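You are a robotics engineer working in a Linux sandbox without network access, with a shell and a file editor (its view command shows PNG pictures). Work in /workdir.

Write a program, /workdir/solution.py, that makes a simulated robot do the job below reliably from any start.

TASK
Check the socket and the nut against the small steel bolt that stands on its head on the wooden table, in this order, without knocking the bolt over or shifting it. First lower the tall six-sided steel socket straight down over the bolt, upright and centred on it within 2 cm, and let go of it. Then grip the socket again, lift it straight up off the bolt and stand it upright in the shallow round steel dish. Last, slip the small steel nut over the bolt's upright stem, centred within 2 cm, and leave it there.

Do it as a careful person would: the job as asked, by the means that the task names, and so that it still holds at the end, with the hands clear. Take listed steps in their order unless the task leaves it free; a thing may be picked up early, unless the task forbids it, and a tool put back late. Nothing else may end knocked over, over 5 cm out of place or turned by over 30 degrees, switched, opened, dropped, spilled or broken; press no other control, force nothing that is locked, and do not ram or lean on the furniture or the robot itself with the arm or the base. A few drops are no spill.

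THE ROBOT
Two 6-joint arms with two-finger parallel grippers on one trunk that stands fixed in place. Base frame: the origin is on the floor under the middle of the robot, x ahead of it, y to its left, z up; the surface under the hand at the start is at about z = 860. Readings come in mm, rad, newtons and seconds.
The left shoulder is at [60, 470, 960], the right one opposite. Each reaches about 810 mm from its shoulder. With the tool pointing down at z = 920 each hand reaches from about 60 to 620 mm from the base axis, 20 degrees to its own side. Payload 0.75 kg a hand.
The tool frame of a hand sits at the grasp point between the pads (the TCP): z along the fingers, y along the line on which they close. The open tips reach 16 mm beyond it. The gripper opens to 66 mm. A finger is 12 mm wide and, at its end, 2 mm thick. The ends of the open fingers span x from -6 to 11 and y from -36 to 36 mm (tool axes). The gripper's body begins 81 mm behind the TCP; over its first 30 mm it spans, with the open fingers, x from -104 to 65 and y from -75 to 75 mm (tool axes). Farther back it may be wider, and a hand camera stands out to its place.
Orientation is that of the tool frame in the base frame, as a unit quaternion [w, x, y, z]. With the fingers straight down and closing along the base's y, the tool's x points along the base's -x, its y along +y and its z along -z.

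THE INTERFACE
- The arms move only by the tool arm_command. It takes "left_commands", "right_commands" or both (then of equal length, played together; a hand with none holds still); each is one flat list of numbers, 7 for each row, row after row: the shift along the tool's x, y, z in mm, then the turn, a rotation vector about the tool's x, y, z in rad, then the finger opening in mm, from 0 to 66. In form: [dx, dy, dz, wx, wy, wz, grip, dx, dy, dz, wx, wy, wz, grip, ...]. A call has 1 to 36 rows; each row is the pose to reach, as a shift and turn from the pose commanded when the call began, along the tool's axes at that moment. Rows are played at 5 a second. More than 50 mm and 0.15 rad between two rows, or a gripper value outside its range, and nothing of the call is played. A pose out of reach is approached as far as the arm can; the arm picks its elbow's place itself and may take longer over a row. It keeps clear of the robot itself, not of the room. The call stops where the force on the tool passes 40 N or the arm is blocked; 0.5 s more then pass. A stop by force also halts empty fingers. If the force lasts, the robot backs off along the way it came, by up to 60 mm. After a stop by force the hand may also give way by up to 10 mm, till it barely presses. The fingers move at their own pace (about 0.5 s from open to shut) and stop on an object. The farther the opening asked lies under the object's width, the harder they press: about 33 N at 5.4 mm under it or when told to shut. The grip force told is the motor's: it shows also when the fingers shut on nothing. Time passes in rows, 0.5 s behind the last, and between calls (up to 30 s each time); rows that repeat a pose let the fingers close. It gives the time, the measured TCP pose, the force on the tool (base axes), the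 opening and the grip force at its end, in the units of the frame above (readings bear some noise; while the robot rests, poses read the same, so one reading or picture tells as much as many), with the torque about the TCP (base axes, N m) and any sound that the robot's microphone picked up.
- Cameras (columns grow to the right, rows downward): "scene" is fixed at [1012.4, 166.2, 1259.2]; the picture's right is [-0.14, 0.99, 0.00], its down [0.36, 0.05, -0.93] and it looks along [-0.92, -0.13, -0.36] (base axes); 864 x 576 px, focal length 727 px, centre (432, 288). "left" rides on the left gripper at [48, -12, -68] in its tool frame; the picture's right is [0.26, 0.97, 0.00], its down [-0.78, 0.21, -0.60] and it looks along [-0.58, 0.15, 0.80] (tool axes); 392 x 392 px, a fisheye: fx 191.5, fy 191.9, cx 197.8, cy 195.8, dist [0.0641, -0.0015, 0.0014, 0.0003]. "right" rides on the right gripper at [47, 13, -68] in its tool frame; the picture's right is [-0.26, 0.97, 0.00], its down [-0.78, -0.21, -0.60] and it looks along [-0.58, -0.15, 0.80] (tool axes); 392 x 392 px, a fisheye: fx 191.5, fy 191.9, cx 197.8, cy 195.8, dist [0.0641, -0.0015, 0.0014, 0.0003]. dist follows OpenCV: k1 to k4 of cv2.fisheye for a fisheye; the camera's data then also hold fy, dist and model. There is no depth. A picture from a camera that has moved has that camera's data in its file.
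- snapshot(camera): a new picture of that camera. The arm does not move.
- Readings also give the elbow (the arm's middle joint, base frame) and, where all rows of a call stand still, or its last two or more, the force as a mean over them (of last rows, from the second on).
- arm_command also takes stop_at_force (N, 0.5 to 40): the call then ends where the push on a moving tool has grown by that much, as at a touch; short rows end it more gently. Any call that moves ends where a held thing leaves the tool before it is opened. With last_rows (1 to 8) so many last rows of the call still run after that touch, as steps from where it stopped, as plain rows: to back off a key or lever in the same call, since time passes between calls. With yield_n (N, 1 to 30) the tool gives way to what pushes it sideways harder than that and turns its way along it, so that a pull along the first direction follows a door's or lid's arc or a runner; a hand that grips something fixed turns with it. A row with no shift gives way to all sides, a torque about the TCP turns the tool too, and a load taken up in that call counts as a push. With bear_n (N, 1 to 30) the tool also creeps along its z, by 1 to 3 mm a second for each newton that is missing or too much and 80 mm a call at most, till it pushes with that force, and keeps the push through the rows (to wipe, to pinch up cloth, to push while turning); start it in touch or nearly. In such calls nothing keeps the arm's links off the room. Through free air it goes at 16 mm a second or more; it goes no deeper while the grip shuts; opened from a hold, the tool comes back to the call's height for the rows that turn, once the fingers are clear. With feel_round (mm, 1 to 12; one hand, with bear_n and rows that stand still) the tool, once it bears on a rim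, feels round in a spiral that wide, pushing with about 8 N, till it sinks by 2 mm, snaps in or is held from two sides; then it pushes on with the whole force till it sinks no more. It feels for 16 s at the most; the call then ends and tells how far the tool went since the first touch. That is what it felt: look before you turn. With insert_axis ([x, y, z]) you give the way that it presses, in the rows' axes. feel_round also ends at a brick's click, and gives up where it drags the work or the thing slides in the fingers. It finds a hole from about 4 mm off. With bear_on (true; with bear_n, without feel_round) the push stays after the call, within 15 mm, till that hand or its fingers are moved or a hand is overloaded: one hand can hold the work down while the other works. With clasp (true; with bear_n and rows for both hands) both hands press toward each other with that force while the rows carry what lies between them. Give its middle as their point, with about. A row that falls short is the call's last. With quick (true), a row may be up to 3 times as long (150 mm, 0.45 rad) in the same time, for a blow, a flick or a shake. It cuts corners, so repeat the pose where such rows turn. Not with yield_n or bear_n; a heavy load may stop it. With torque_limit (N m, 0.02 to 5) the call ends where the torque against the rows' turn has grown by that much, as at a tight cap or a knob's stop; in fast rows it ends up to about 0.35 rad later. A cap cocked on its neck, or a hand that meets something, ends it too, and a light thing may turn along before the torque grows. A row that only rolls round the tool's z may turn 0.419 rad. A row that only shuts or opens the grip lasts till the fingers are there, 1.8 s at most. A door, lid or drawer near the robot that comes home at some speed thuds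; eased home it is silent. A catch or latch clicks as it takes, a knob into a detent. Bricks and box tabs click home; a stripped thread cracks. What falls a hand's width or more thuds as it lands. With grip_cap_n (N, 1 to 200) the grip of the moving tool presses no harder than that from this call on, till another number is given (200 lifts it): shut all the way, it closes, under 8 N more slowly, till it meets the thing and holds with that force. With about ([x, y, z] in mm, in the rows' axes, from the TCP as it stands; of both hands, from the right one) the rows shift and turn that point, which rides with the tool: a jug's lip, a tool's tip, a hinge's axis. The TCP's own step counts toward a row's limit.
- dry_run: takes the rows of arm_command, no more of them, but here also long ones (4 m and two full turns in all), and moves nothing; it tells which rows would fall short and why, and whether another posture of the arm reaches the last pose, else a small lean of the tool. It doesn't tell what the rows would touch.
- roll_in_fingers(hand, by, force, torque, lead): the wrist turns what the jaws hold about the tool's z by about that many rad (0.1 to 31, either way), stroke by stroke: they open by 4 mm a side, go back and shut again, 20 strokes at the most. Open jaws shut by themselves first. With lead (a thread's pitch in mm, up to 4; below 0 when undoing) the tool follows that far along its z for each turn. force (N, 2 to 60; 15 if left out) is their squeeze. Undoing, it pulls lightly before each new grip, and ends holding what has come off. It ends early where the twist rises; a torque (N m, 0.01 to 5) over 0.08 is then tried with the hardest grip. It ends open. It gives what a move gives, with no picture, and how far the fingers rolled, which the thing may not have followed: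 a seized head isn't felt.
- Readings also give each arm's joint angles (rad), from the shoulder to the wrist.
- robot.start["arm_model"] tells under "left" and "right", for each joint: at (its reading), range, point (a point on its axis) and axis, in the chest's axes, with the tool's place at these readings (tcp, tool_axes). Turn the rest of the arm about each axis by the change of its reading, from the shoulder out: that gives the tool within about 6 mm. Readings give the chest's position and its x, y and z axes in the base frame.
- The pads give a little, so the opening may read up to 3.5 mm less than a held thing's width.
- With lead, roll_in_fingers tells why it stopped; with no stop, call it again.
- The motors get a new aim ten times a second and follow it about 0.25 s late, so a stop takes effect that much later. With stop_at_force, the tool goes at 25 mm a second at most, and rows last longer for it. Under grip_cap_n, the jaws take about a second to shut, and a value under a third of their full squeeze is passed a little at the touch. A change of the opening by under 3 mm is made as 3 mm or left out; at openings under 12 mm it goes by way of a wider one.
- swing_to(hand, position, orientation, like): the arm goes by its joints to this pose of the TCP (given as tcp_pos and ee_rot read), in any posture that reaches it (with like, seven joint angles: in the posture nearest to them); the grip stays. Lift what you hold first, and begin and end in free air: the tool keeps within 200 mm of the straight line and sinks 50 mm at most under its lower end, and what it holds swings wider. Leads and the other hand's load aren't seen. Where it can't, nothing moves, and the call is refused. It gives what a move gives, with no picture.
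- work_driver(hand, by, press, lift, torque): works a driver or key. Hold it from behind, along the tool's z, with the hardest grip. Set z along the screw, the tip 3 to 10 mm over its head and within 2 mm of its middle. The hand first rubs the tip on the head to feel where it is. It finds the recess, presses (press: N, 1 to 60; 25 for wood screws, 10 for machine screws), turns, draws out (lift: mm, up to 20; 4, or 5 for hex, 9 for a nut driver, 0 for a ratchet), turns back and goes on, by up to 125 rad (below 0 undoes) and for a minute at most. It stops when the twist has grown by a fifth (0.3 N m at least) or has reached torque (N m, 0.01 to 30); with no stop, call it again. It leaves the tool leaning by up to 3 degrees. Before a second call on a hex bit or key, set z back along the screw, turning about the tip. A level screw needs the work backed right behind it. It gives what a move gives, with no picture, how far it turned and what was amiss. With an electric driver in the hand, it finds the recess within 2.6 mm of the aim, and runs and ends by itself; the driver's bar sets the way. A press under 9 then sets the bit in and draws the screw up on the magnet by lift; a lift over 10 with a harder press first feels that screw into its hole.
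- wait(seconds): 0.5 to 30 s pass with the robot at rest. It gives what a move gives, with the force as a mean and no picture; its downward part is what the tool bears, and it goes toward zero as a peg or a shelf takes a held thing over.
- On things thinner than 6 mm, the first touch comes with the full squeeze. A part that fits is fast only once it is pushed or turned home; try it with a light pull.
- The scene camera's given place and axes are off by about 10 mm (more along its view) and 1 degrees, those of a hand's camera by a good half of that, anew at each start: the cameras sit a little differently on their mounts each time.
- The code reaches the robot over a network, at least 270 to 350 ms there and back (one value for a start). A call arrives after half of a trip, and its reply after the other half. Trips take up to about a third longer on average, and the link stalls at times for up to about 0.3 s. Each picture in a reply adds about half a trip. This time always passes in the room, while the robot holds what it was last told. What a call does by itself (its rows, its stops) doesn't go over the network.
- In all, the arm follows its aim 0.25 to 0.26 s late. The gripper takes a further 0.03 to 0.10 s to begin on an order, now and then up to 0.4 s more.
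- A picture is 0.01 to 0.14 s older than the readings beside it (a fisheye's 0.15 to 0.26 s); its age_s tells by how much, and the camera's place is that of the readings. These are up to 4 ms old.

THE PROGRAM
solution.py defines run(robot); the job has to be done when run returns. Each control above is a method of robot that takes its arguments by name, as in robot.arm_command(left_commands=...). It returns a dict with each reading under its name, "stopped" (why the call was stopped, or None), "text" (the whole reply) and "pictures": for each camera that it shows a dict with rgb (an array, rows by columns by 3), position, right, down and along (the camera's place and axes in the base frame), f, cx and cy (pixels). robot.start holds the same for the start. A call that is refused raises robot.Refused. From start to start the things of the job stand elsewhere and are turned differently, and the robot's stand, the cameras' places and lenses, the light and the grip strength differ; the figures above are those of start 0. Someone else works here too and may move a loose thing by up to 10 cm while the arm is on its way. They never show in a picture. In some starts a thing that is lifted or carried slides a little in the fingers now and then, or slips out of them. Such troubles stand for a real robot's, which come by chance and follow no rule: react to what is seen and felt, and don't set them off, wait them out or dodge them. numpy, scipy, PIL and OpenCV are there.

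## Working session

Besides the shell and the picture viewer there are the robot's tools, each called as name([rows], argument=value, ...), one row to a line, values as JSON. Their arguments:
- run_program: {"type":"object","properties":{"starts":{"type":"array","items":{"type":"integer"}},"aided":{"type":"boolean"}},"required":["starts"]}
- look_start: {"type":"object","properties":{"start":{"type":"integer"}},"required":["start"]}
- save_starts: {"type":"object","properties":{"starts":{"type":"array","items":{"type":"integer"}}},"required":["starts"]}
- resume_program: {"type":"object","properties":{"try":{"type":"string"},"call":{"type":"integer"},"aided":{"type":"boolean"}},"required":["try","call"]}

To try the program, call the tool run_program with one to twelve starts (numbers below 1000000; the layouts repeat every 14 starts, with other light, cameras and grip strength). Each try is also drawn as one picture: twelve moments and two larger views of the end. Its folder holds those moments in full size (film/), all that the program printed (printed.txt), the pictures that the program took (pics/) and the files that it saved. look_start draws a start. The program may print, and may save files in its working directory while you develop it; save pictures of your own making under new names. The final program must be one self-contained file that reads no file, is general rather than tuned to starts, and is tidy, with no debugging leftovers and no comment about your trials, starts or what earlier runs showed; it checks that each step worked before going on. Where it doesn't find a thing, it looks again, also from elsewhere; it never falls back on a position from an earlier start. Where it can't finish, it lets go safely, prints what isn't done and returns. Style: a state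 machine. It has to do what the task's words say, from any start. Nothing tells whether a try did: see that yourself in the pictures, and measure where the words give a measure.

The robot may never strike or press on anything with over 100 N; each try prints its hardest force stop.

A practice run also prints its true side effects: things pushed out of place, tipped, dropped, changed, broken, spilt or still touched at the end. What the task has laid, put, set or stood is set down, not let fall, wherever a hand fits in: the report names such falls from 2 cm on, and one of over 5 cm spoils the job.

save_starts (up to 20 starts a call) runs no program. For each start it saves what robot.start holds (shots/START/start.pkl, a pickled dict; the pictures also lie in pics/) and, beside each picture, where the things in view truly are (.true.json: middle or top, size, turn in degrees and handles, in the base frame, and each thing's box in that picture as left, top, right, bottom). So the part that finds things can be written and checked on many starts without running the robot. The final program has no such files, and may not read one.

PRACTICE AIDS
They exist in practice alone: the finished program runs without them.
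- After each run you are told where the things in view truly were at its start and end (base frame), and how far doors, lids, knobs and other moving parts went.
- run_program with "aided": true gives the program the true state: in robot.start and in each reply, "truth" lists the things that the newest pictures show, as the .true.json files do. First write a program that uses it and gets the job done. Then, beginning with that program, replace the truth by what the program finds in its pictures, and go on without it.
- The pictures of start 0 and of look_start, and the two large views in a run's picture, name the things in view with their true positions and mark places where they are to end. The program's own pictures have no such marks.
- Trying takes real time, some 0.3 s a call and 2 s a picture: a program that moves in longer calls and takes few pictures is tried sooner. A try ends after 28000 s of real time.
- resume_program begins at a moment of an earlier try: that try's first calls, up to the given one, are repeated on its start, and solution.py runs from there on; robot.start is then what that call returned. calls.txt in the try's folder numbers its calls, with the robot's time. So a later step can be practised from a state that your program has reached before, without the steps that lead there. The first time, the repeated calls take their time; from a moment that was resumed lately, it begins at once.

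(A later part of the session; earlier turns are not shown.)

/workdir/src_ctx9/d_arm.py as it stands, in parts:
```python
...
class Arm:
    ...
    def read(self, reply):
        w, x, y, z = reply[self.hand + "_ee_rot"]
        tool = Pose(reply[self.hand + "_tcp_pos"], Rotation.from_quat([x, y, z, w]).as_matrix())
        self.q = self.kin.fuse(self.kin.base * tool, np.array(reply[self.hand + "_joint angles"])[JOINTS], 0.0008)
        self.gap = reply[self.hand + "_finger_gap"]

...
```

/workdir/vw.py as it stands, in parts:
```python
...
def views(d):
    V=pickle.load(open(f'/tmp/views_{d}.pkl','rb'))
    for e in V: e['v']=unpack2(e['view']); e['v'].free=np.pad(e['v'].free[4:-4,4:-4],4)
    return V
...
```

run_program(starts=[22,25,19,20,27,29,30,40], aided=true)

```text
start 22: the program ran to its end; ended at 560 s after 271 calls; force stops 0; side effects: none; picture: runs/031_start22/film.png
truly, at the start (base frame, mm): deep plug socket middle [307.0, 48.0, 892.0], turned -55.0 degrees; bolt middle [480.0, -60.0, 876.0], turned 28.0 degrees; parts dish middle [437.0, 123.0, 873.0], turned 153.0 degrees; nut middle [311.0, -93.0, 865.0], turned -156.0 degrees; mixing cup middle [300.0, -300.0, 911.0], turned -90.0 degrees; two-cycle oil bottle cap middle [500.0, -300.0, 1004.0], turned -90.0 degrees; two-cycle oil bottle middle [500.0, -300.0, 935.0], turned -90.0 degrees; shop rag middle [302.0, -372.0, 865.0], its own corners [[342.0, -358.0, 861.0], [337.0, -355.0, 862.0], [327.0, -353.0, 861.0], [333.0, -323.0, 865.0]], 33% lying open; coolant overflow tank middle [610.0, -180.0, 920.0], turned -90.0 degrees; stir stick middle [240.0, -430.0, 863.0], turned -90.0 degrees; coolant bottle cap middle [560.0, -410.0, 1004.0], turned -90.0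 degrees; coolant bottle middle [560.0, -410.0, 935.0], turned -90.0 degrees; mixing fuel bottle middle [450.0, -510.0, 935.0], turned -90.0 degrees; rubber stamp middle [620.0, 200.0, 899.0], turned 180.0 degrees; service card middle [600.0, 300.0, 861.0], turned 180.0 degrees
truly, at the end (base frame, mm): deep plug socket middle [437.0, 122.0, 896.0], turned -85.0 degrees; bolt middle [480.0, -59.0, 876.0], turned 31.0 degrees; parts dish middle [437.0, 123.0, 873.0], turned 153.0 degrees; nut middle [480.0, -59.0, 871.0], turned 151.0 degrees; mixing cup middle [300.0, -300.0, 911.0], turned -90.0 degrees; stir stick middle [240.0, -430.0, 863.0], turned -90.0 degrees; shop rag middle [302.0, -372.0, 865.0], its own corners [[342.0, -358.0, 861.0], [337.0, -355.0, 862.0], [327.0, -353.0, 861.0], [333.0, -323.0, 865.0]], 33% lying open; two-cycle oil bottle cap middle [500.0, -300.0, 1004.0], turned -90.0 degrees; mixing fuel bottle cap middle [450.0, -510.0, 1004.0], turned -90.0 degrees; two-cycle oil bottle middle [500.0, -300.0, 935.0], turned -90.0 degrees; mixing fuel bottle middle [450.0, -510.0, 935.0], turned -90.0 degrees; coolant bottle cap middle [560.0, -410.0, 1004.0], turned -90.0 degrees; coolant bottle middle [560.0, -410.0, 935.0], turned -90.0 degrees
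Done: lower the socket over the bolt (0.7 mm off centre).
Trouble: the socket has slid in the fingers.
Trouble: the socket is not seen where it was expected.
Done: stand the socket in the dish (1.0 mm off centre).
Done: slip the nut over the bolt (1.8 mm off centre).

start 25: the program ran to its end; ended at 352 s after 178 calls; force stops 0; side effects: none; picture: runs/031_start25/film.png
truly, at the start (base frame, mm): deep plug socket middle [310.0, 168.0, 892.0], turned 62.0 degrees; bolt middle [376.0, 53.0, 876.0], turned -126.0 degrees; parts dish middle [576.0, 159.0, 873.0], turned -162.0 degrees; nut middle [226.0, -54.0, 865.0], turned 125.0 degrees; mixing cup middle [300.0, -200.0, 911.0], turned -90.0 degrees; two-cycle oil bottle cap middle [500.0, -200.0, 1004.0], turned -90.0 degrees; shop rag middle [302.0, -272.0, 865.0], its own corners [[343.0, -258.0, 861.0], [337.0, -255.0, 862.0], [327.0, -253.0, 861.0], [333.0, -223.0, 865.0]], 33% lying open; two-cycle oil bottle middle [500.0, -200.0, 935.0], turned -90.0 degrees; stir stick middle [240.0, -330.0, 863.0], turned -90.0 degrees; coolant overflow tank middle [610.0, -80.0, 920.0], turned -90.0 degrees; coolant bottle cap middle [560.0, -310.0, 1004.0], turned -90.0 degrees; mixing fuel bottle cap middle [450.0, -410.0, 1004.0], turned -90.0 degrees; coolant bottle middle [560.0, -310.0, 935.0], turned -90.0 degrees; mixing fuel bottle middle [450.0, -410.0, 935.0], turned -90.0 degrees; rubber stamp middle [620.0, 300.0, 899.0], turned -180.0 degrees
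truly, at the end (base frame, mm): deep plug socket middle [576.0, 160.0, 896.0], turned 89.0 degrees; bolt middle [376.0, 53.0, 876.0], turned -126.0 degrees; parts dish middle [576.0, 159.0, 873.0], turned -162.0 degrees; nut middle [376.0, 53.0, 871.0], turned 114.0 degrees; stir stick middle [240.0, -330.0, 863.0], turned -90.0 degrees; mixing cup middle [300.0, -200.0, 911.0], turned -90.0 degrees; mixing fuel bottle cap middle [450.0, -410.0, 1004.0], turned -90.0 degrees; shop rag middle [302.0, -272.0, 865.0], its own corners [[343.0, -258.0, 861.0], [337.0, -255.0, 862.0], [327.0, -253.0, 861.0], [333.0, -223.0, 865.0]], 33% lying open; mixing fuel bottle middle [450.0, -410.0, 935.0], turned -90.0 degrees; two-cycle oil bottle cap middle [500.0, -200.0, 1004.0], turned -90.0 degrees; coolant bottle cap middle [560.0, -310.0, 1004.0], turned -90.0 degrees; two-cycle oil bottle middle [500.0, -200.0, 935.0], turned -90.0 degrees; coolant bottle middle [560.0, -310.0, 935.0], turned -90.0 degrees
Done: lower the socket over the bolt (0.9 mm off centre).
Done: stand the socket in the dish (0.6 mm off centre).
Done: slip the nut over the bolt (0.0 mm off centre).

start 19: the program ran to its end; ended at 1035 s after 574 calls; force stops 0; side effects: none; picture: runs/031_start19/film.png
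truly, at the start (base frame, mm): deep plug socket middle [339.0, 191.0, 892.0], turned -65.0 degrees; bolt middle [437.0, 11.0, 876.0], turned 162.0 degrees; parts dish middle [541.0, 128.0, 873.0], turned -115.0 degrees; nut middle [402.0, -104.0, 865.0], turned 96.0 degrees; mixing cup middle [350.0, -200.0, 911.0], turned -90.0 degrees; shop rag middle [352.0, -272.0, 865.0], its own corners [[393.0, -258.0, 861.0], [387.0, -255.0, 862.0], [377.0, -253.0, 861.0], [383.0, -223.0, 865.0]], 33% lying open; two-cycle oil bottle cap middle [550.0, -200.0, 1004.0], turned -90.0 degrees; stir stick middle [290.0, -330.0, 863.0], turned -90.0 degrees; two-cycle oil bottle middle [550.0, -200.0, 935.0], turned -90.0 degrees; mixing fuel bottle cap middle [500.0, -410.0, 1004.0], turned -90.0 degrees; coolant bottle cap middle [610.0, -310.0, 1004.0], turned -90.0 degrees; coolant overflow tank middle [660.0, -80.0, 920.0], turned -90.0 degrees; mixing fuel bottle middle [500.0, -410.0, 935.0], turned -90.0 degrees; coolant bottle middle [610.0, -310.0, 935.0], turned -90.0 degrees
truly, at the end (base frame, mm): deep plug socket middle [541.0, 127.0, 896.0], turned -37.0 degrees; bolt middle [439.0, 11.0, 876.0], turned 164.0 degrees; parts dish middle [541.0, 128.0, 873.0], turned -115.0 degrees; nut middle [439.0, 11.0, 871.0], turned -135.0 degrees; stir stick middle [290.0, -330.0, 863.0], turned -90.0 degrees; mixing cup middle [350.0, -200.0, 911.0], turned -90.0 degrees; shop rag middle [352.0, -272.0, 865.0], its own corners [[393.0, -258.0, 861.0], [387.0, -255.0, 862.0], [377.0, -253.0, 861.0], [383.0, -223.0, 865.0]], 33% lying open; mixing fuel bottle cap middle [500.0, -410.0, 1004.0], turned -90.0 degrees; mixing fuel bottle middle [500.0, -410.0, 935.0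], turned -90.0 degrees; two-cycle oil bottle cap middle [550.0, -200.0, 1004.0], turned -90.0 degrees; two-cycle oil bottle middle [550.0, -200.0, 935.0], turned -90.0 degrees; coolant bottle cap middle [610.0, -310.0, 1004.0], turned -90.0 degrees
Done: lower the socket over the bolt (1.8 mm off centre).
Done: stand the socket in the dish (0.7 mm off centre).
Trouble: the nut is not seen where it was expected.
Trouble: the right hand does not settle.
Trouble: the nut does not go over the bolt.
Done: slip the nut over the bolt (0.3 mm off centre).

start 20: the program ran to its end; ended at 1055 s after 534 calls; force stops 0; side effects: none; picture: runs/031_start20/film.png
truly, at the start (base frame, mm): deep plug socket middle [450.0, 173.0, 892.0], turned 65.0 degrees; bolt middle [555.0, 6.0, 876.0], turned -165.0 degrees; parts dish middle [644.0, 153.0, 873.0], turned -17.0 degrees; nut middle [432.0, -64.0, 865.0], turned -149.0 degrees; mixing cup middle [350.0, -250.0, 911.0], turned -90.0 degrees; two-cycle oil bottle cap middle [550.0, -250.0, 1004.0], turned -90.0 degrees; shop rag middle [352.0, -322.0, 865.0], its own corners [[393.0, -308.0, 861.0], [387.0, -305.0, 862.0], [377.0, -303.0, 861.0], [383.0, -273.0, 865.0]], 33% lying open; two-cycle oil bottle middle [550.0, -250.0, 935.0], turned -90.0 degrees; stir stick middle [290.0, -380.0, 863.0], turned -90.0 degrees; rubber stamp middle [670.0, 250.0, 899.0], turned 180.0 degrees; coolant overflow tank middle [660.0, -130.0, 920.0], turned -90.0 degrees; coolant bottle cap middle [610.0, -360.0, 1004.0], turned -90.0 degrees; mixing fuel bottle cap middle [500.0, -460.0, 1004.0], turned -90.0 degrees; service card middle [650.0, 350.0, 861.0], turned 180.0 degrees
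truly, at the end (base frame, mm): deep plug socket middle [644.0, 153.0, 896.0], turned 59.0 degrees; bolt middle [555.0, 6.0, 876.0], turned -166.0 degrees; parts dish middle [644.0, 153.0, 873.0], turned -17.0 degrees; nut middle [555.0, 6.0, 871.0], turned -166.0 degrees; mixing cup middle [350.0, -250.0, 911.0], turned -90.0 degrees; stir stick middle [290.0, -380.0, 863.0], turned -90.0 degrees; shop rag middle [352.0, -322.0, 865.0], its own corners [[393.0, -308.0, 861.0], [387.0, -305.0, 862.0], [377.0, -303.0, 861.0], [383.0, -273.0, 865.0]], 33% lying open; mixing fuel bottle cap middle [500.0, -460.0, 1004.0], turned -90.0 degrees; two-cycle oil bottle cap middle [550.0, -250.0, 1004.0], turned -90.0 degrees; mixing fuel bottle middle [500.0, -460.0, 935.0], turned -90.0 degrees; two-cycle oil bottle middle [550.0, -250.0, 935.0], turned -90.0 degrees; coolant bottle cap middle [610.0, -360.0, 1004.0], turned -90.0 degrees
Trouble: the bolt is not seen where it was expected.
Trouble: the bolt is not seen where it was expected.
Done: lower the socket over the bolt (0.5 mm off centre).
Trouble: the socket is not seen where it was expected.
Done: stand the socket in the dish (1.1 mm off centre).
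Trouble: the bolt is not seen where it was expected.
Trouble: the bolt is not seen where it was expected.
Trouble: the bolt is not seen where it was expected.
Trouble: the nut does not go over the bolt.
Done: slip the nut over the bolt (0.5 mm off centre).

start 27: the program ran to its end; ended at 521 s after 255 calls; force stops 0; side effects: none; picture: runs/031_start27/film.png
truly, at the start (base frame, mm): deep plug socket middle [278.0, -3.0, 892.0], turned -126.0 degrees; bolt middle [408.0, -41.0, 876.0], turned -66.0 degrees; parts dish middle [440.0, 180.0, 873.0], turned 52.0 degrees; nut middle [365.0, -116.0, 865.0], turned 109.0 degrees; mixing cup middle [300.0, -300.0, 911.0], turned -90.0 degrees; two-cycle oil bottle cap middle [500.0, -300.0, 1004.0], turned -90.0 degrees; shop rag middle [302.0, -372.0, 865.0], its own corners [[342.0, -358.0, 861.0], [337.0, -355.0, 862.0], [327.0, -353.0, 861.0], [333.0, -323.0, 865.0]], 33% lying open; two-cycle oil bottle middle [500.0, -300.0, 935.0], turned -90.0 degrees; stir stick middle [240.0, -430.0, 863.0], turned -90.0 degrees; coolant overflow tank middle [610.0, -180.0, 920.0], turned -90.0 degrees; rubber stamp middle [620.0, 200.0, 899.0], turned 180.0 degrees; coolant bottle cap middle [560.0, -410.0, 1004.0], turned -90.0 degrees; service card middle [600.0, 300.0, 861.0], turned 180.0 degrees; mixing fuel bottle cap middle [450.0, -510.0, 1004.0], turned -90.0 degrees
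truly, at the end (base frame, mm): deep plug socket middle [441.0, 180.0, 896.0], turned -85.0 degrees; bolt middle [408.0, -41.0, 876.0], turned -65.0 degrees; parts dish middle [440.0, 180.0, 873.0], turned 52.0 degrees; nut middle [408.0, -41.0, 871.0], turned 115.0 degrees; mixing cup middle [300.0, -300.0, 911.0], turned -90.0 degrees; stir stick middle [240.0, -430.0, 863.0], turned -90.0 degrees; shop rag middle [302.0, -372.0, 865.0], its own corners [[342.0, -358.0, 861.0], [337.0, -355.0, 862.0], [327.0, -353.0, 861.0], [333.0, -323.0, 865.0]], 33% lying open; mixing fuel bottle cap middle [450.0, -510.0, 1004.0], turned -90.0 degrees; two-cycle oil bottle cap middle [500.0, -300.0, 1004.0], turned -90.0 degrees; mixing fuel bottle middle [450.0, -510.0, 935.0], turned -90.0 degrees; two-cycle oil bottle middle [500.0, -300.0, 935.0], turned -90.0 degrees; coolant bottle cap middle [560.0, -410.0, 1004.0], turned -90.0 degrees; coolant bottle middle [560.0, -410.0, 935.0], turned -90.0 degrees
Done: lower the socket over the bolt (1.4 mm off centre).
Done: stand the socket in the dish (1.0 mm off centre).
Trouble: the bolt is not seen where it was expected.
Done: slip the nut over the bolt (0.4 mm off centre).

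start 29: the program ran to its end; ended at 437 s after 234 calls; force stops 0; side effects: none; picture: runs/031_start29/film.png
truly, at the start (base frame, mm): deep plug socket middle [290.0, 157.0, 892.0], turned -98.0 degrees; bolt middle [343.0, 87.0, 876.0], turned -98.0 degrees; parts dish middle [474.0, 79.0, 873.0], turned 16.0 degrees; nut middle [300.0, -4.0, 865.0], turned -152.0 degrees; mixing cup middle [300.0, -200.0, 911.0], turned -90.0 degrees; two-cycle oil bottle cap middle [500.0, -200.0, 1004.0], turned -90.0 degrees; two-cycle oil bottle middle [500.0, -200.0, 935.0], turned -90.0 degrees; shop rag middle [302.0, -272.0, 865.0], its own corners [[343.0, -258.0, 861.0], [337.0, -255.0, 862.0], [327.0, -253.0, 861.0], [333.0, -223.0, 865.0]], 33% lying open; coolant overflow tank middle [610.0, -80.0, 920.0], turned -90.0 degrees; stir stick middle [240.0, -330.0, 863.0], turned -90.0 degrees; coolant bottle middle [560.0, -310.0, 935.0], turned -90.0 degrees; rubber stamp middle [620.0, 300.0, 899.0], turned -180.0 degrees; mixing fuel bottle middle [450.0, -410.0, 935.0], turned -90.0 degrees; service card middle [600.0, 400.0, 861.0], turned -180.0 degrees
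truly, at the end (base frame, mm): deep plug socket middle [475.0, 78.0, 896.0], turned -103.0 degrees; bolt middle [343.0, 86.0, 876.0], turned -97.0 degrees; parts dish middle [474.0, 79.0, 873.0], turned 16.0 degrees; nut middle [342.0, 86.0, 871.0], turned -97.0 degrees; stir stick middle [240.0, -330.0, 863.0], turned -90.0 degrees; mixing cup middle [300.0, -200.0, 911.0], turned -90.0 degrees; mixing fuel bottle cap middle [450.0, -410.0, 1004.0], turned -90.0 degrees; shop rag middle [302.0, -272.0, 865.0], its own corners [[343.0, -258.0, 861.0], [337.0, -255.0, 862.0], [327.0, -253.0, 861.0], [333.0, -223.0, 865.0]], 33% lying open; mixing fuel bottle middle [450.0, -410.0, 935.0], turned -90.0 degrees; two-cycle oil bottle cap middle [500.0, -200.0, 1004.0], turned -90.0 degrees; coolant bottle cap middle [560.0, -310.0, 1004.0], turned -90.0 degrees; two-cycle oil bottle middle [500.0, -200.0, 935.0], turned -90.0 degrees; coolant bottle middle [560.0, -310.0, 935.0], turned -90.0 degrees
Done: lower the socket over the bolt (1.3 mm off centre).
Done: stand the socket in the dish (1.4 mm off centre).
Done: slip the nut over the bolt (0.9 mm off centre).

start 30: the program ran to its end; ended at 538 s after 261 calls; force stops 0; side effects: none; picture: runs/031_start30/film.png
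truly, at the start (base frame, mm): deep plug socket middle [240.0, 59.0, 892.0], turned -17.0 degrees; bolt middle [358.0, 15.0, 876.0], turned -158.0 degrees; parts dish middle [454.0, -20.0, 873.0], turned 99.0 degrees; nut middle [341.0, -211.0, 865.0], turned -176.0 degrees; mixing cup middle [300.0, -300.0, 911.0], turned -90.0 degrees; two-cycle oil bottle cap middle [500.0, -300.0, 1004.0], turned -90.0 degrees; shop rag middle [302.0, -372.0, 865.0], its own corners [[343.0, -358.0, 861.0], [337.0, -355.0, 862.0], [327.0, -353.0, 861.0], [333.0, -323.0, 865.0]], 33% lying open; two-cycle oil bottle middle [500.0, -300.0, 935.0], turned -90.0 degrees; stir stick middle [240.0, -430.0, 863.0], turned -90.0 degrees; coolant overflow tank middle [610.0, -180.0, 920.0], turned -90.0 degrees; rubber stamp middle [620.0, 200.0, 899.0], turned -180.0 degrees; service card middle [600.0, 300.0, 861.0], turned -180.0 degrees
truly, at the end (base frame, mm): deep plug socket middle [453.0, -20.0, 896.0], turned 8.0 degrees; bolt middle [358.0, 15.0, 876.0], turned -157.0 degrees; parts dish middle [454.0, -20.0, 873.0], turned 99.0 degrees; nut middle [358.0, 15.0, 871.0], turned -98.0 degrees; mixing cup middle [300.0, -300.0, 911.0], turned -90.0 degrees; shop rag middle [302.0, -372.0, 865.0], its own corners [[343.0, -358.0, 861.0], [337.0, -355.0, 862.0], [327.0, -353.0, 861.0], [333.0, -323.0, 865.0]], 33% lying open; stir stick middle [240.0, -430.0, 863.0], turned -90.0 degrees; two-cycle oil bottle cap middle [500.0, -300.0, 1004.0], turned -90.0 degrees; mixing fuel bottle cap middle [450.0, -510.0, 1004.0], turned -90.0 degrees; two-cycle oil bottle middle [500.0, -300.0, 935.0], turned -90.0 degrees; mixing fuel bottle middle [450.0, -510.0, 935.0], turned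 -90.0 degrees; coolant bottle middle [560.0, -410.0, 935.0], turned -90.0 degrees
Done: lower the socket over the bolt (1.2 mm off centre).
Done: stand the socket in the dish (0.8 mm off centre).
Trouble: the nut has slid in the fingers.
Trouble: the nut is not seen where it was expected.
Done: slip the nut over the bolt (0.4 mm off centre).

start 40: the program ran to its end; ended at 1204 s after 634 calls; force stops 0; side effects: none; picture: runs/031_start40/film.png
truly, at the start (base frame, mm): deep plug socket middle [344.0, 106.0, 892.0], turned 34.0 degrees; bolt middle [389.0, -114.0, 876.0], turned 40.0 degrees; parts dish middle [390.0, 252.0, 873.0], turned -99.0 degrees; nut middle [256.0, -174.0, 865.0], turned 28.0 degrees; mixing cup middle [300.0, -250.0, 911.0], turned -90.0 degrees; two-cycle oil bottle cap middle [500.0, -250.0, 1004.0], turned -90.0 degrees; shop rag middle [302.0, -322.0, 865.0], its own corners [[343.0, -308.0, 861.0], [337.0, -305.0, 862.0], [327.0, -303.0, 861.0], [333.0, -273.0, 865.0]], 33% lying open; two-cycle oil bottle middle [500.0, -250.0, 935.0], turned -90.0 degrees; stir stick middle [240.0, -380.0, 863.0], turned -90.0 degrees; coolant overflow tank middle [610.0, -130.0, 920.0], turned -90.0 degrees; coolant bottle cap middle [560.0, -360.0, 1004.0], turned -90.0 degrees; mixing fuel bottle cap middle [450.0, -460.0, 1004.0], turned -90.0 degrees; coolant bottle middle [560.0, -360.0, 935.0], turned -90.0 degrees; mixing fuel bottle middle [450.0, -460.0, 935.0], turned -90.0 degrees; rubber stamp middle [620.0, 250.0, 899.0], turned 180.0 degrees
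truly, at the end (base frame, mm): deep plug socket middle [390.0, 250.0, 896.0], turned 67.0 degrees; bolt middle [388.0, -112.0, 876.0], turned 38.0 degrees; parts dish middle [390.0, 252.0, 873.0], turned -99.0 degrees; nut middle [388.0, -113.0, 871.0], turned -22.0 degrees; mixing cup middle [300.0, -250.0, 911.0], turned -90.0 degrees; stir stick middle [240.0, -380.0, 863.0], turned -90.0 degrees; shop rag middle [302.0, -322.0, 865.0], its own corners [[343.0, -308.0, 861.0], [337.0, -305.0, 862.0], [327.0, -303.0, 861.0], [333.0, -273.0, 865.0]], 33% lying open; mixing fuel bottle cap middle [450.0, -460.0, 1004.0], turned -90.0 degrees; two-cycle oil bottle cap middle [500.0, -250.0, 1004.0], turned -90.0 degrees; mixing fuel bottle middle [450.0, -460.0, 935.0], turned -90.0 degrees; two-cycle oil bottle middle [500.0, -250.0, 935.0], turned -90.0 degrees; coolant bottle middle [560.0, -360.0, 935.0], turned -90.0 degrees
Trouble: the socket is not seen where it was expected.
Trouble: the socket is not seen where it was expected.
Trouble: the socket is not seen where it was expected.
Trouble: the socket is not seen where it was expected.
Trouble: the socket is not seen where it was expected.
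Trouble: the socket is not seen where it was expected.
Done: lower the socket over the bolt (1.2 mm off centre).
Done: stand the socket in the dish (1.4 mm off centre).
Trouble: the nut does not go over the bolt.
Trouble: the fingers shut to 20.4 mm and not on the nut.
Done: slip the nut over the bolt (0.6 mm off centre).
```

```bash
cd /workdir
for s in 20 40 22 27 19 30; do echo "--- $s"; grep -B3 "TROUBLE.*not seen" runs/031_start$s/notes.txt | grep -v "^look\|^climb\|^move\|^--\|^held\|^lower" | cut -c1-150; done
```

```text
--- 20
spot bolt [545.35  11.12 860.  ] [ 3.14 -2.45  0.  ] [0.58 0.37 0.3 ] [  0. 145. 132.]
TROUBLE the bolt is not seen where it was expected [474.88  42.79 949.61]
spot bolt [ 280.37 -475.3   860.  ] [  93.61 -134.06    0.  ] [0.23 0.41 0.34] [287.   0. 204.]
TROUBLE the bolt is not seen where it was expected [ 133.89 -125.82  940.01]
confirm socket 5 [545.54  10.71 860.  ] [ 0.02 -0.02  0.  ] 0.59 []
TROUBLE the socket is not seen where it was expected [542.17  13.3  890.6 ]
spot bolt [545.88   9.95 860.  ] [ 0.79 -0.17  0.  ] [0.56 0.26 0.42] [  0. 107.  44.]
TROUBLE the bolt is not seen where it was expected [509.43 -53.66 944.23]
spot bolt [545.64  10.13 860.  ] [-0.05  0.23  0.  ] [0.58 0.35 0.29] [  0. 117. 196.]
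TROUBLE the bolt is not seen where it was expected [512.95 -54.91 948.66]
spot bolt [ 249.14 -196.39  860.  ] [-113.63    8.85    0.  ] [0.3  0.28 0.3 ] [ 0. 70. 67.]
TROUBLE the bolt is not seen where it was expected [ 371.74 -230.33 1057.09]
--- 40
confirm socket 5 [341.44 108.41 860.  ] [0.02 0.02 0.  ] 0.55 []
TROUBLE the socket is not seen where it was expected [338.88 106.74 890.15]
confirm socket 3 [341.43 108.33 860.  ] [ 0.02 -0.01  0.  ] 1.0 [0.79]
confirm socket 4 [341.46 108.37 860.  ] [0.03 0.03 0.  ] 0.52 []
TROUBLE the socket is not seen where it was expected [337.62 107.53 902.6 ]
confirm socket 3 [341.41 108.37 860.  ] [-0.03 -0.01  0.  ] 0.93 [0.87]
confirm socket 4 [341.45 108.42 860.  ] [0.04 0.05 0.  ] 0.59 []
TROUBLE the socket is not seen where it was expected [338.89 106.08 903.19]
confirm socket 5 [341.47 108.48 860.  ] [0.01 0.   0.  ] 0.59 []
TROUBLE the socket is not seen where it was expected [338.81 107.26 891.43]
confirm socket 5 [341.51 108.43 860.  ] [ 0.01 -0.01  0.  ] 0.55 []
TROUBLE the socket is not seen where it was expected [338.84 106.04 890.29]
confirm socket 5 [341.46 108.41 860.  ] [0.04 0.03 0.  ] 0.57 []
TROUBLE the socket is not seen where it was expected [338.62 106.74 891.41]
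--- 22
confirm socket 3 [488.06 -68.07 860.  ] [-0.15  0.1   0.  ] 0.93 [0.85]
confirm socket 4 [488.08 -68.12 860.  ] [ 0.02 -0.05  0.  ] 0.5 []
TROUBLE the socket is not seen where it was expected [488.44 -63.36 902.47]
--- 27
confirm bolt 3 [409.67 -34.57 860.  ] [ 0.02 -0.02  0.  ] 0.58 []
TROUBLE the bolt is not seen where it was expected [409.34 -32.74 916.45]
--- 19
confirm nut 3 [ 408.58 -114.86  860.  ] [-0.16 -0.27  0.  ] 0.32 []
TROUBLE the nut is not seen where it was expected [ 408.03 -117.4   919.56]
--- 30
confirm nut 3 [ 321.24 -179.97  860.  ] [0.05 0.14 0.  ] 0.44 []
TROUBLE the nut is not seen where it was expected [ 317.27 -181.5   918.99]
```

```bash
cd /workdir && cat > t_evid.py <<'E'
import re,glob,ast,numpy as np,sys,collections
T=collections.defaultdict(list); F=collections.defaultdict(list); C=collections.defaultdict(list)
key={'socket':'deep','bolt':'bolt','nut':'nut','dish':'part'}
arr=lambda s:np.array(s.split(),float)
for f in sorted(sum([glob.glob('runs/%s_*/notes.txt'%r) for r in sys.argv[1:]],[])):
    L=open(f).read().split('\n'); run=f.split('/')[1].replace('_start','/')
    for i,l in enumerate(L):
        if l.startswith('=='): state=l.split()[1]
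        if not l.startswith(('spot','confirm')): continue
        nxt=[m for m in L[i:] if m.startswith('==')]
        if not nxt: continue
        truth={k:c for k,c,t in ast.literal_eval(nxt[0][nxt[0].index('['):])}
        b=re.findall(r'\[([^\]]*)\]',l)
        if l.startswith('spot'):
            name=l[5:l.index('[')].strip(); k=key[name.split()[-1] if 'fallen' in name else name.split()[0]]
            ev,d=arr(b[2]),arr(b[3]); ok=np.linalg.norm(arr(b[0])[:2]-truth[k][:2])<32
            if not len(ev): continue
            (T if ok else F)[name].append((ev.max(),run))
            for e,x in zip(ev,d):
                if x>20: F[name].append((e,run))
        else:
            name=l.split()[1]; met=float(l.split(']')[2].split()[0]); clue=max([0,*arr(b[2])]); n=l.split()[2]
            C[name,state].append((round(met+clue/2,2),met,clue,run))
for k in T: print(k,'TRUE',len(T[k]),sorted(T[k])[:9],'\n     FALSE',len(F[k]),sorted(F[k])[::-1][:6])
for k in C: print(k,len(C[k]),sorted(C[k])[:9])
E
python t_evid.py 029 030 031 | sed "s/np.float64//g; s/[()']//g"
```

```text
Traceback (most recent call last):
  File "/workdir/t_evid.py", line 22, in <module>
    name=l.split()[1]; met=float(l.split(']')[2].split()[0]); clue=max([0,*arr(b[2])]); n=l.split()[2]
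                                                                               ~^^^
IndexError: list index out of range
```

```bash
cd /workdir && grep -h "^confirm" runs/029_start6/notes.txt | head -3; python t_evid.py 030 031 | sed "s/np.float64//g; s/[()']//g"
```

```text
confirm socket 3 [440.08 178.38 860.  ] [-0.05 -0.13  0.  ] 0.95 0.93
confirm socket 4 [440.08 178.33 860.  ] [ 0.   -0.05  0.  ] 0.94 0.94
confirm socket 5 [440.09 178.3  860.  ] [ 0.01 -0.03  0.  ] 0.95 1.0
bolt TRUE 78 [0.54, 031/20, 0.54, 031/20, 0.56, 031/20, 0.58, 031/20, 0.58, 031/20, 0.58, 031/20, 0.61, 031/20, 0.62, 031/20, 0.64, 031/20] 
     FALSE 168 [0.66, 031/40, 0.65, 031/40, 0.62, 031/40, 0.56, 031/40, 0.53, 031/40, 0.52, 031/40]
socket TRUE 80 [0.73, 031/27, 0.73, 031/27, 0.76, 030/22, 0.78, 030/22, 0.78, 031/22, 0.81, 030/21, 0.82, 030/26, 0.82, 031/22, 0.82, 031/27] 
     FALSE 158 [0.65, 030/24, 0.52, 030/22, 0.51, 031/22, 0.51, 030/26, 0.5, 031/40, 0.48, 030/24]
dish TRUE 25 [0.76, 031/20, 0.78, 031/20, 0.79, 030/17, 0.82, 031/22, 0.85, 030/22, 0.86, 030/21, 0.86, 030/24, 0.88, 031/22, 0.88, 031/27] 
     FALSE 40 [0.6, 031/27, 0.54, 031/40, 0.5, 031/19, 0.48, 031/27, 0.46, 030/19, 0.45, 030/22]
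nut TRUE 45 [0.8, 030/24, 0.81, 030/24, 0.86, 030/17, 0.86, 030/24, 0.88, 030/19, 0.88, 031/19, 0.88, 031/20, 0.88, 031/22, 0.88, 031/27] 
     FALSE 77 [0.54, 031/30, 0.54, 030/16, 0.43, 030/16, 0.42, 031/30, 0.41, 031/27, 0.4, 031/40]
nut on the bolt TRUE 15 [0.67, 031/20, 0.73, 031/20, 0.79, 030/24, 0.8, 031/25, 0.8, 031/30, 0.86, 031/27, 0.88, 030/19, 0.88, 031/29, 0.91, 031/19] 
     FALSE 43 [0.55, 031/27, 0.48, 030/19, 0.46, 031/40, 0.46, 031/22, 0.42, 031/25, 0.4, 031/29]
fallen socket TRUE 2 [733.33, 030/22, 836.73, 030/25] 
     FALSE 10 [400.0, 030/25, 318.19, 030/25, 294.01, 030/22, 271.1, 030/22, 0.49, 030/22, 0.42, 030/25]
socket, take 129 [0.5, 0.5, 0, 031/22, 0.52, 0.52, 0, 031/40, 0.55, 0.55, 0, 031/40, 0.55, 0.55, 0, 031/40, 0.57, 0.57, 0, 031/40, 0.59, 0.59, 0, 031/20, 0.59, 0.59, 0, 031/40, 0.59, 0.59, 0, 031/40, 0.62, 0.55, 0.15, 031/40]
bolt, bring 68 [0.54, 0.54, 0, 030/24, 0.62, 0.62, 0, 031/27, 0.84, 0.84, 0, 031/20, 0.88, 0.88, 0, 030/21, 0.9, 0.54, 0.73, 031/27, 0.9, 0.59, 0.61, 031/27, 0.9, 0.77, 0.27, 031/20, 0.92, 0.92, 0, 030/19, 0.92, 0.92, 0, 031/19]
bolt, line_up 86 [0.58, 0.58, 0, 031/27, 0.81, 0.81, 0, 031/20, 0.88, 0.88, 0, 030/21, 0.92, 0.92, 0, 030/19, 0.92, 0.92, 0, 031/19, 0.93, 0.93, 0, 030/19, 0.94, 0.58, 0.73, 031/27, 0.94, 0.68, 0.52, 030/21, 0.94, 0.72, 0.44, 031/20]
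dish, bring 15 [0.9, 0.7, 0.41, 030/25, 1.04, 0.8, 0.47, 030/21, 1.09, 0.81, 0.56, 031/20, 1.09, 0.88, 0.42, 031/22, 1.11, 0.86, 0.5, 031/40, 1.12, 0.9, 0.45, 030/17, 1.14, 0.92, 0.44, 031/27, 1.16, 0.88, 0.56, 030/19, 1.16, 0.88, 0.56, 031/19]
dish, line_up 28 [1.08, 0.81, 0.54, 031/20, 1.08, 0.81, 0.55, 031/20, 1.08, 0.84, 0.47, 030/21, 1.08, 0.84, 0.48, 030/21, 1.11, 0.86, 0.5, 031/40, 1.11, 0.86, 0.5, 031/40, 1.11, 0.9, 0.42, 030/17, 1.13, 0.91, 0.44, 031/22, 1.14, 0.88, 0.53, 031/30]
nut, take 108 [0.32, 0.32, 0, 031/19, 0.44, 0.44, 0, 031/30, 0.88, 0.61, 0.55, 030/24, 0.91, 0.69, 0.45, 031/30, 0.96, 0.7, 0.51, 030/24, 0.97, 0.68, 0.58, 031/29, 0.98, 0.74, 0.49, 030/16, 1.01, 0.76, 0.5, 031/29, 1.02, 0.74, 0.56, 031/25]
```

```bash
cd /workdir && grep "^spot bolt\|^guesses" runs/031_start40/notes.txt | cut -c1-140 | head -24; echo; grep "^spot bolt\|^guesses bolt\|TROUBLE\|^== surv" runs/031_start20/notes.txt | cut -c1-130; cat t_views.py vw.py t_show2.py
```

```text
guesses dish [[386.0, 256.0], [132.0, -82.0]] [1.14 0.54 0.51 0.43]
guesses socket [[340.0, 108.0], [563.0, -107.0]] [1.28 1.07 0.21 0.14]
guesses nut [[255.0, -172.0], [350.0, 165.0]] [1.63 0.88 0.33 0.26]
guesses bolt [[385.0, -115.0], [271.0, -238.0]] [0.8  0.39 0.29 0.27]
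spot bolt [ 387.38 -111.49  860.  ] [2.62 3.75 0.  ] [0.79 0.3  0.32] [  0. 181. 140.]
spot bolt [ 387.38 -111.51  860.  ] [-0.   -0.02  0.  ] [0.81 0.5  0.39] [  0.  62. 159.]
spot bolt [ 387.35 -111.4   860.  ] [-0.03  0.1   0.  ] [0.79 0.53 0.32] [  0. 172.  64.]
spot bolt [ 387.38 -111.34  860.  ] [0.03 0.06 0.  ] [0.8  0.65 0.43] [  0. 167.  62.]
spot bolt [ 387.33 -111.41  860.  ] [-0.05 -0.07  0.  ] [0.83 0.39 0.47] [  0. 173.  62.]
spot bolt [ 387.37 -111.45  860.  ] [ 0.04 -0.04  0.  ] [0.79 0.39 0.41] [  0.  63. 172.]
spot bolt [ 387.42 -111.23  860.  ] [0.05 0.21 0.  ] [0.73 0.62 0.46] [  0. 165. 159.]
spot bolt [ 387.37 -111.37  860.  ] [-0.06 -0.14  0.  ] [0.82 0.46 0.66] [  0. 159. 164.]
spot bolt [ 387.05 -110.51  860.  ] [-0.35  0.83  0.  ] [0.8  0.33 0.52] [  0.  64. 173.]
spot bolt [ 386.79 -110.24  860.  ] [-0.26  0.27  0.  ] [0.81 0.31 0.25] [  0. 176. 136.]
spot bolt [ 386.93 -110.31  860.  ] [-0.03 -0.09  0.  ] [0.79 0.56 0.37] [  0. 168.  63.]
spot bolt [ 386.74 -110.33  860.  ] [-0.19 -0.02  0.  ] [0.8  0.46 0.38] [  0. 161.  65.]

== survey 3 None [('deep', [450, 173, 892], 0), ('bolt', [555, 6, 876], 0), ('part', [644, 153, 873], 0), ('nut', [432, -64, 865],
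guesses bolt [[546.0, 11.0], [187.0, -341.0]] [0.45 0.22 0.21 0.2 ]
spot bolt [542.21  13.57 860.  ] [-3.55  2.81  0.  ] [0.54 0.35 0.38] [  0. 153. 103.]
spot bolt [545.35  11.12 860.  ] [ 3.14 -2.45  0.  ] [0.58 0.37 0.3 ] [  0. 145. 132.]
TROUBLE the bolt is not seen where it was expected [474.88  42.79 949.61]
spot bolt [ 327.59 -301.6   860.  ] [140.83  39.64   0.  ] [0.46 0.37 0.26] [  0. 170. 264.]
spot bolt [ 280.37 -475.3   860.  ] [  93.61 -134.06    0.  ] [0.23 0.41 0.34] [287.   0. 204.]
TROUBLE the bolt is not seen where it was expected [ 133.89 -125.82  940.01]
== survey 48 left [('deep', [450, 173, 892], 0), ('bolt', [555, 6, 876], 0), ('part', [644, 153, 873], 0), ('nut', [432, -64, 865]
guesses bolt [[545.0, 13.0], [313.0, 123.0]] [0.54 0.34 0.21 0.2 ]
spot bolt [545.13  10.41 860.  ] [ 0.37 -2.35  0.  ] [0.72 0.39 0.36] [  0. 105. 131.]
TROUBLE the socket is not seen where it was expected [542.17  13.3  890.6 ]
spot bolt [545.09  10.12 860.  ] [-0.08 -0.61  0.  ] [0.62 0.26 0.45] [  0. 192. 130.]
spot bolt [545.88   9.95 860.  ] [ 0.79 -0.17  0.  ] [0.56 0.26 0.42] [  0. 107.  44.]
TROUBLE the bolt is not seen where it was expected [509.43 -53.66 944.23]
== survey 216 right [('deep', [644, 153, 896], 0), ('bolt', [555, 6, 876], 0), ('part', [644, 153, 873], 0), ('nut', [432, -64, 86
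guesses bolt [[543.0, 13.0], [363.0, -205.0]] [0.66 0.41 0.24 0.24]
spot bolt [545.68   9.9  860.  ] [ 2.92 -2.87  0.  ] [0.64 0.31 0.29] [  0. 177. 104.]
spot bolt [545.64  10.13 860.  ] [-0.05  0.23  0.  ] [0.58 0.35 0.29] [  0. 117. 196.]
TROUBLE the bolt is not seen where it was expected [512.95 -54.91 948.66]
spot bolt [ 312.4  -226.15  860.  ] [-50.36 -20.91   0.  ] [0.35 0.41 0.37] [68.  0. 87.]
spot bolt [ 249.14 -196.39  860.  ] [-113.63    8.85    0.  ] [0.3  0.28 0.3 ] [ 0. 70. 67.]
TROUBLE the bolt is not seen where it was expected [ 371.74 -230.33 1057.09]
== survey 270 right [('deep', [644, 153, 896], 0), ('bolt', [555, 6, 876], 0), ('part', [644, 153, 873], 0), ('nut', [432, -64, 86
guesses bolt [[544.0, 13.0], [361.0, -209.0]] [0.42 0.24 0.24 0.23]
spot bolt [546.01   9.97 860.  ] [ 2.25 -2.79  0.  ] [0.58 0.34 0.36] [  0. 174. 119.]
spot bolt [545.9   10.15 860.  ] [-0.11  0.18  0.  ] [0.61 0.29 0.29] [  0. 105. 192.]
spot bolt [542.99  13.7  860.  ] [-2.91  3.55  0.  ] [0.54 0.3  0.34] [  0. 102. 146.]
spot bolt [545.25  10.82 860.  ] [ 2.26 -2.88  0.  ] [0.64 0.32 0.46] [  0. 132. 141.]
TROUBLE the nut does not go over the bolt [541.85  12.96 920.34]
spot bolt [545.54  10.8  860.  ] [ 0.19 -0.    0.  ] [0.75 0.34 0.31] [  0. 106. 153.]
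"""python t_views.py runs/NNN_startS -> /tmp/views_NNN_startS.pkl: every located view with tag, truth and places"""
from replay import *
def pack(v): return dict(image=v.image.round().astype(np.uint8),free=v.free,wood=v.wood,cam=(v.pose.p,v.pose.R),gap=v.gap,lens=v.lens.__dict__|{'pixels':0,'all_rays':0},located=v.located)
for d in sys.argv[1:]:
    os.chdir('/workdir'); G=program(d+'/solution.py'); out=[]
    look=G['Hand'].look
    def hook(self,*a,**k):
        v=look(self,*a,**k); r=self.robot
        out.append(dict(i=len(r.log)-1,hand=self.hand,tag=r.tag,view=pack(v),truth=dict(r.known),places={s.name:(p.p.copy(),p.R) for s,p in self.places.items()},
            tool=(self.tool().p,self.tool().R),load=self.load and self.load.name,held=self.load and (self.held.p,self.held.R))); return v
    G['Hand'].look=hook; G['print']=lambda *a,**k:0
    r=Replay(d); os.chdir('/tmp')
    try: G['Job'](G['Recorder'](r)).run()
    except End: pass
    pickle.dump(out,open('/tmp/views_%s.pkl'%d[5:],'wb')); print(d,len(out))
from surveys import *
def views(d):
    V=pickle.load(open(f'/tmp/views_{d}.pkl','rb'))
    for e in V: e['v']=unpack2(e['view']); e['v'].free=np.pad(e['v'].free[4:-4,4:-4],4)
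    return V
note=lambda *a:0
"""python t_show2.py run SHAPE k k k ..."""
from vw import *
from replay import draw,grid
d,form,*ks=sys.argv[1:]; V=views(d); S=globals()[form]; out=[]
for k in map(int,ks):
    P=[e['places'][S.name] for e in V[k+1:]+V[:k+1][::-1] if S.name in e['places']][0]; p=P[0].copy()
    pose,met=measure(S,[V[k]['v']],p,3.0); t=V[k]['truth'][{'socket':'deep plug socket'}.get(S.name,S.name)]
    ty=[t[q] for q in('yaw','turn','turned') if q in t][0]
    print(k,V[k]['tag'],(pose.p-p).round(2),round(met,2),'yaw err',round((np.degrees(heading(pose.R[:,0]))-ty+30)%60-30,1))
    o=outline_in(V[k]['v'],S,pose); out+=draw([o[:3]+(o[3]*False,),o],260)
grid(out,6,'pics/a.png')
```

```bash
cd /workdir && (python t_views.py runs/031_start20 & python t_views.py runs/031_start40; wait) && python - <<'E'
from vw import *
V=views('031_start20'); print([(k,e['i'],e['tag'],e['hand'][0]) for k,e in enumerate(V) if e['tag']=='find'][:24])
E
```

```text
runs/031_start20 158
runs/031_start40 152
[(12, 27, 'find', 'l'), (13, 29, 'find', 'l'), (14, 31, 'find', 'l'), (15, 33, 'find', 'l'), (16, 38, 'find', 'l'), (17, 40, 'find', 'l'), (18, 42, 'find', 'l'), (19, 44, 'find', 'l'), (32, 75, 'find', 'l'), (33, 77, 'find', 'l'), (34, 80, 'find', 'l'), (35, 82, 'find', 'l'), (49, 132, 'find', 'l'), (50, 134, 'find', 'l'), (51, 136, 'find', 'l'), (52, 138, 'find', 'l'), (56, 152, 'find', 'l'), (57, 154, 'find', 'l'), (58, 156, 'find', 'l'), (59, 158, 'find', 'l'), (72, 205, 'find', 'r'), (73, 207, 'find', 'r'), (74, 209, 'find', 'r'), (75, 211, 'find', 'r')]
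```

```bash
cd /workdir && python t_show2.py 031_start20 BOLT 12 13 14 15 32 33 72 73 75
```

```text
12 find [-2.12  3.54  0.  ] 0.54 yaw err 14.8
13 find [-3.18 -0.26  0.  ] 0.77 yaw err 24.6
14 find [ 2.99 -2.81  0.  ] 0.93 yaw err -0.0
15 find [-4.5 -4.5  0. ] 0.0 yaw err -15.0
32 find [ 1.32 -0.79  0.  ] 0.67 yaw err 8.2
33 find [0.26 0.13 0.  ] 0.65 yaw err -3.4
72 find [-0.13 -0.29  0.  ] 0.7 yaw err 29.0
73 find [ 0.06 -0.06  0.  ] 0.56 yaw err 29.0
75 find [ 2.33 -3.15  0.  ] 0.69 yaw err -23.7/workdir/replay.py:25: RuntimeWarning: invalid value encountered in divide
  o=cv2.warpAffine(im[...,::-1].copy(),A,(size,size),flags=cv2.INTER_CUBIC); o=np.clip(255*(np.maximum(o,0)/np.percentile(o,99))**0.7,0,255).astype(np.uint8)
/workdir/replay.py:25: RuntimeWarning: invalid value encountered in cast
  o=cv2.warpAffine(im[...,::-1].copy(),A,(size,size),flags=cv2.INTER_CUBIC); o=np.clip(255*(np.maximum(o,0)/np.percentile(o,99))**0.7,0,255).astype(np.uint8)
```

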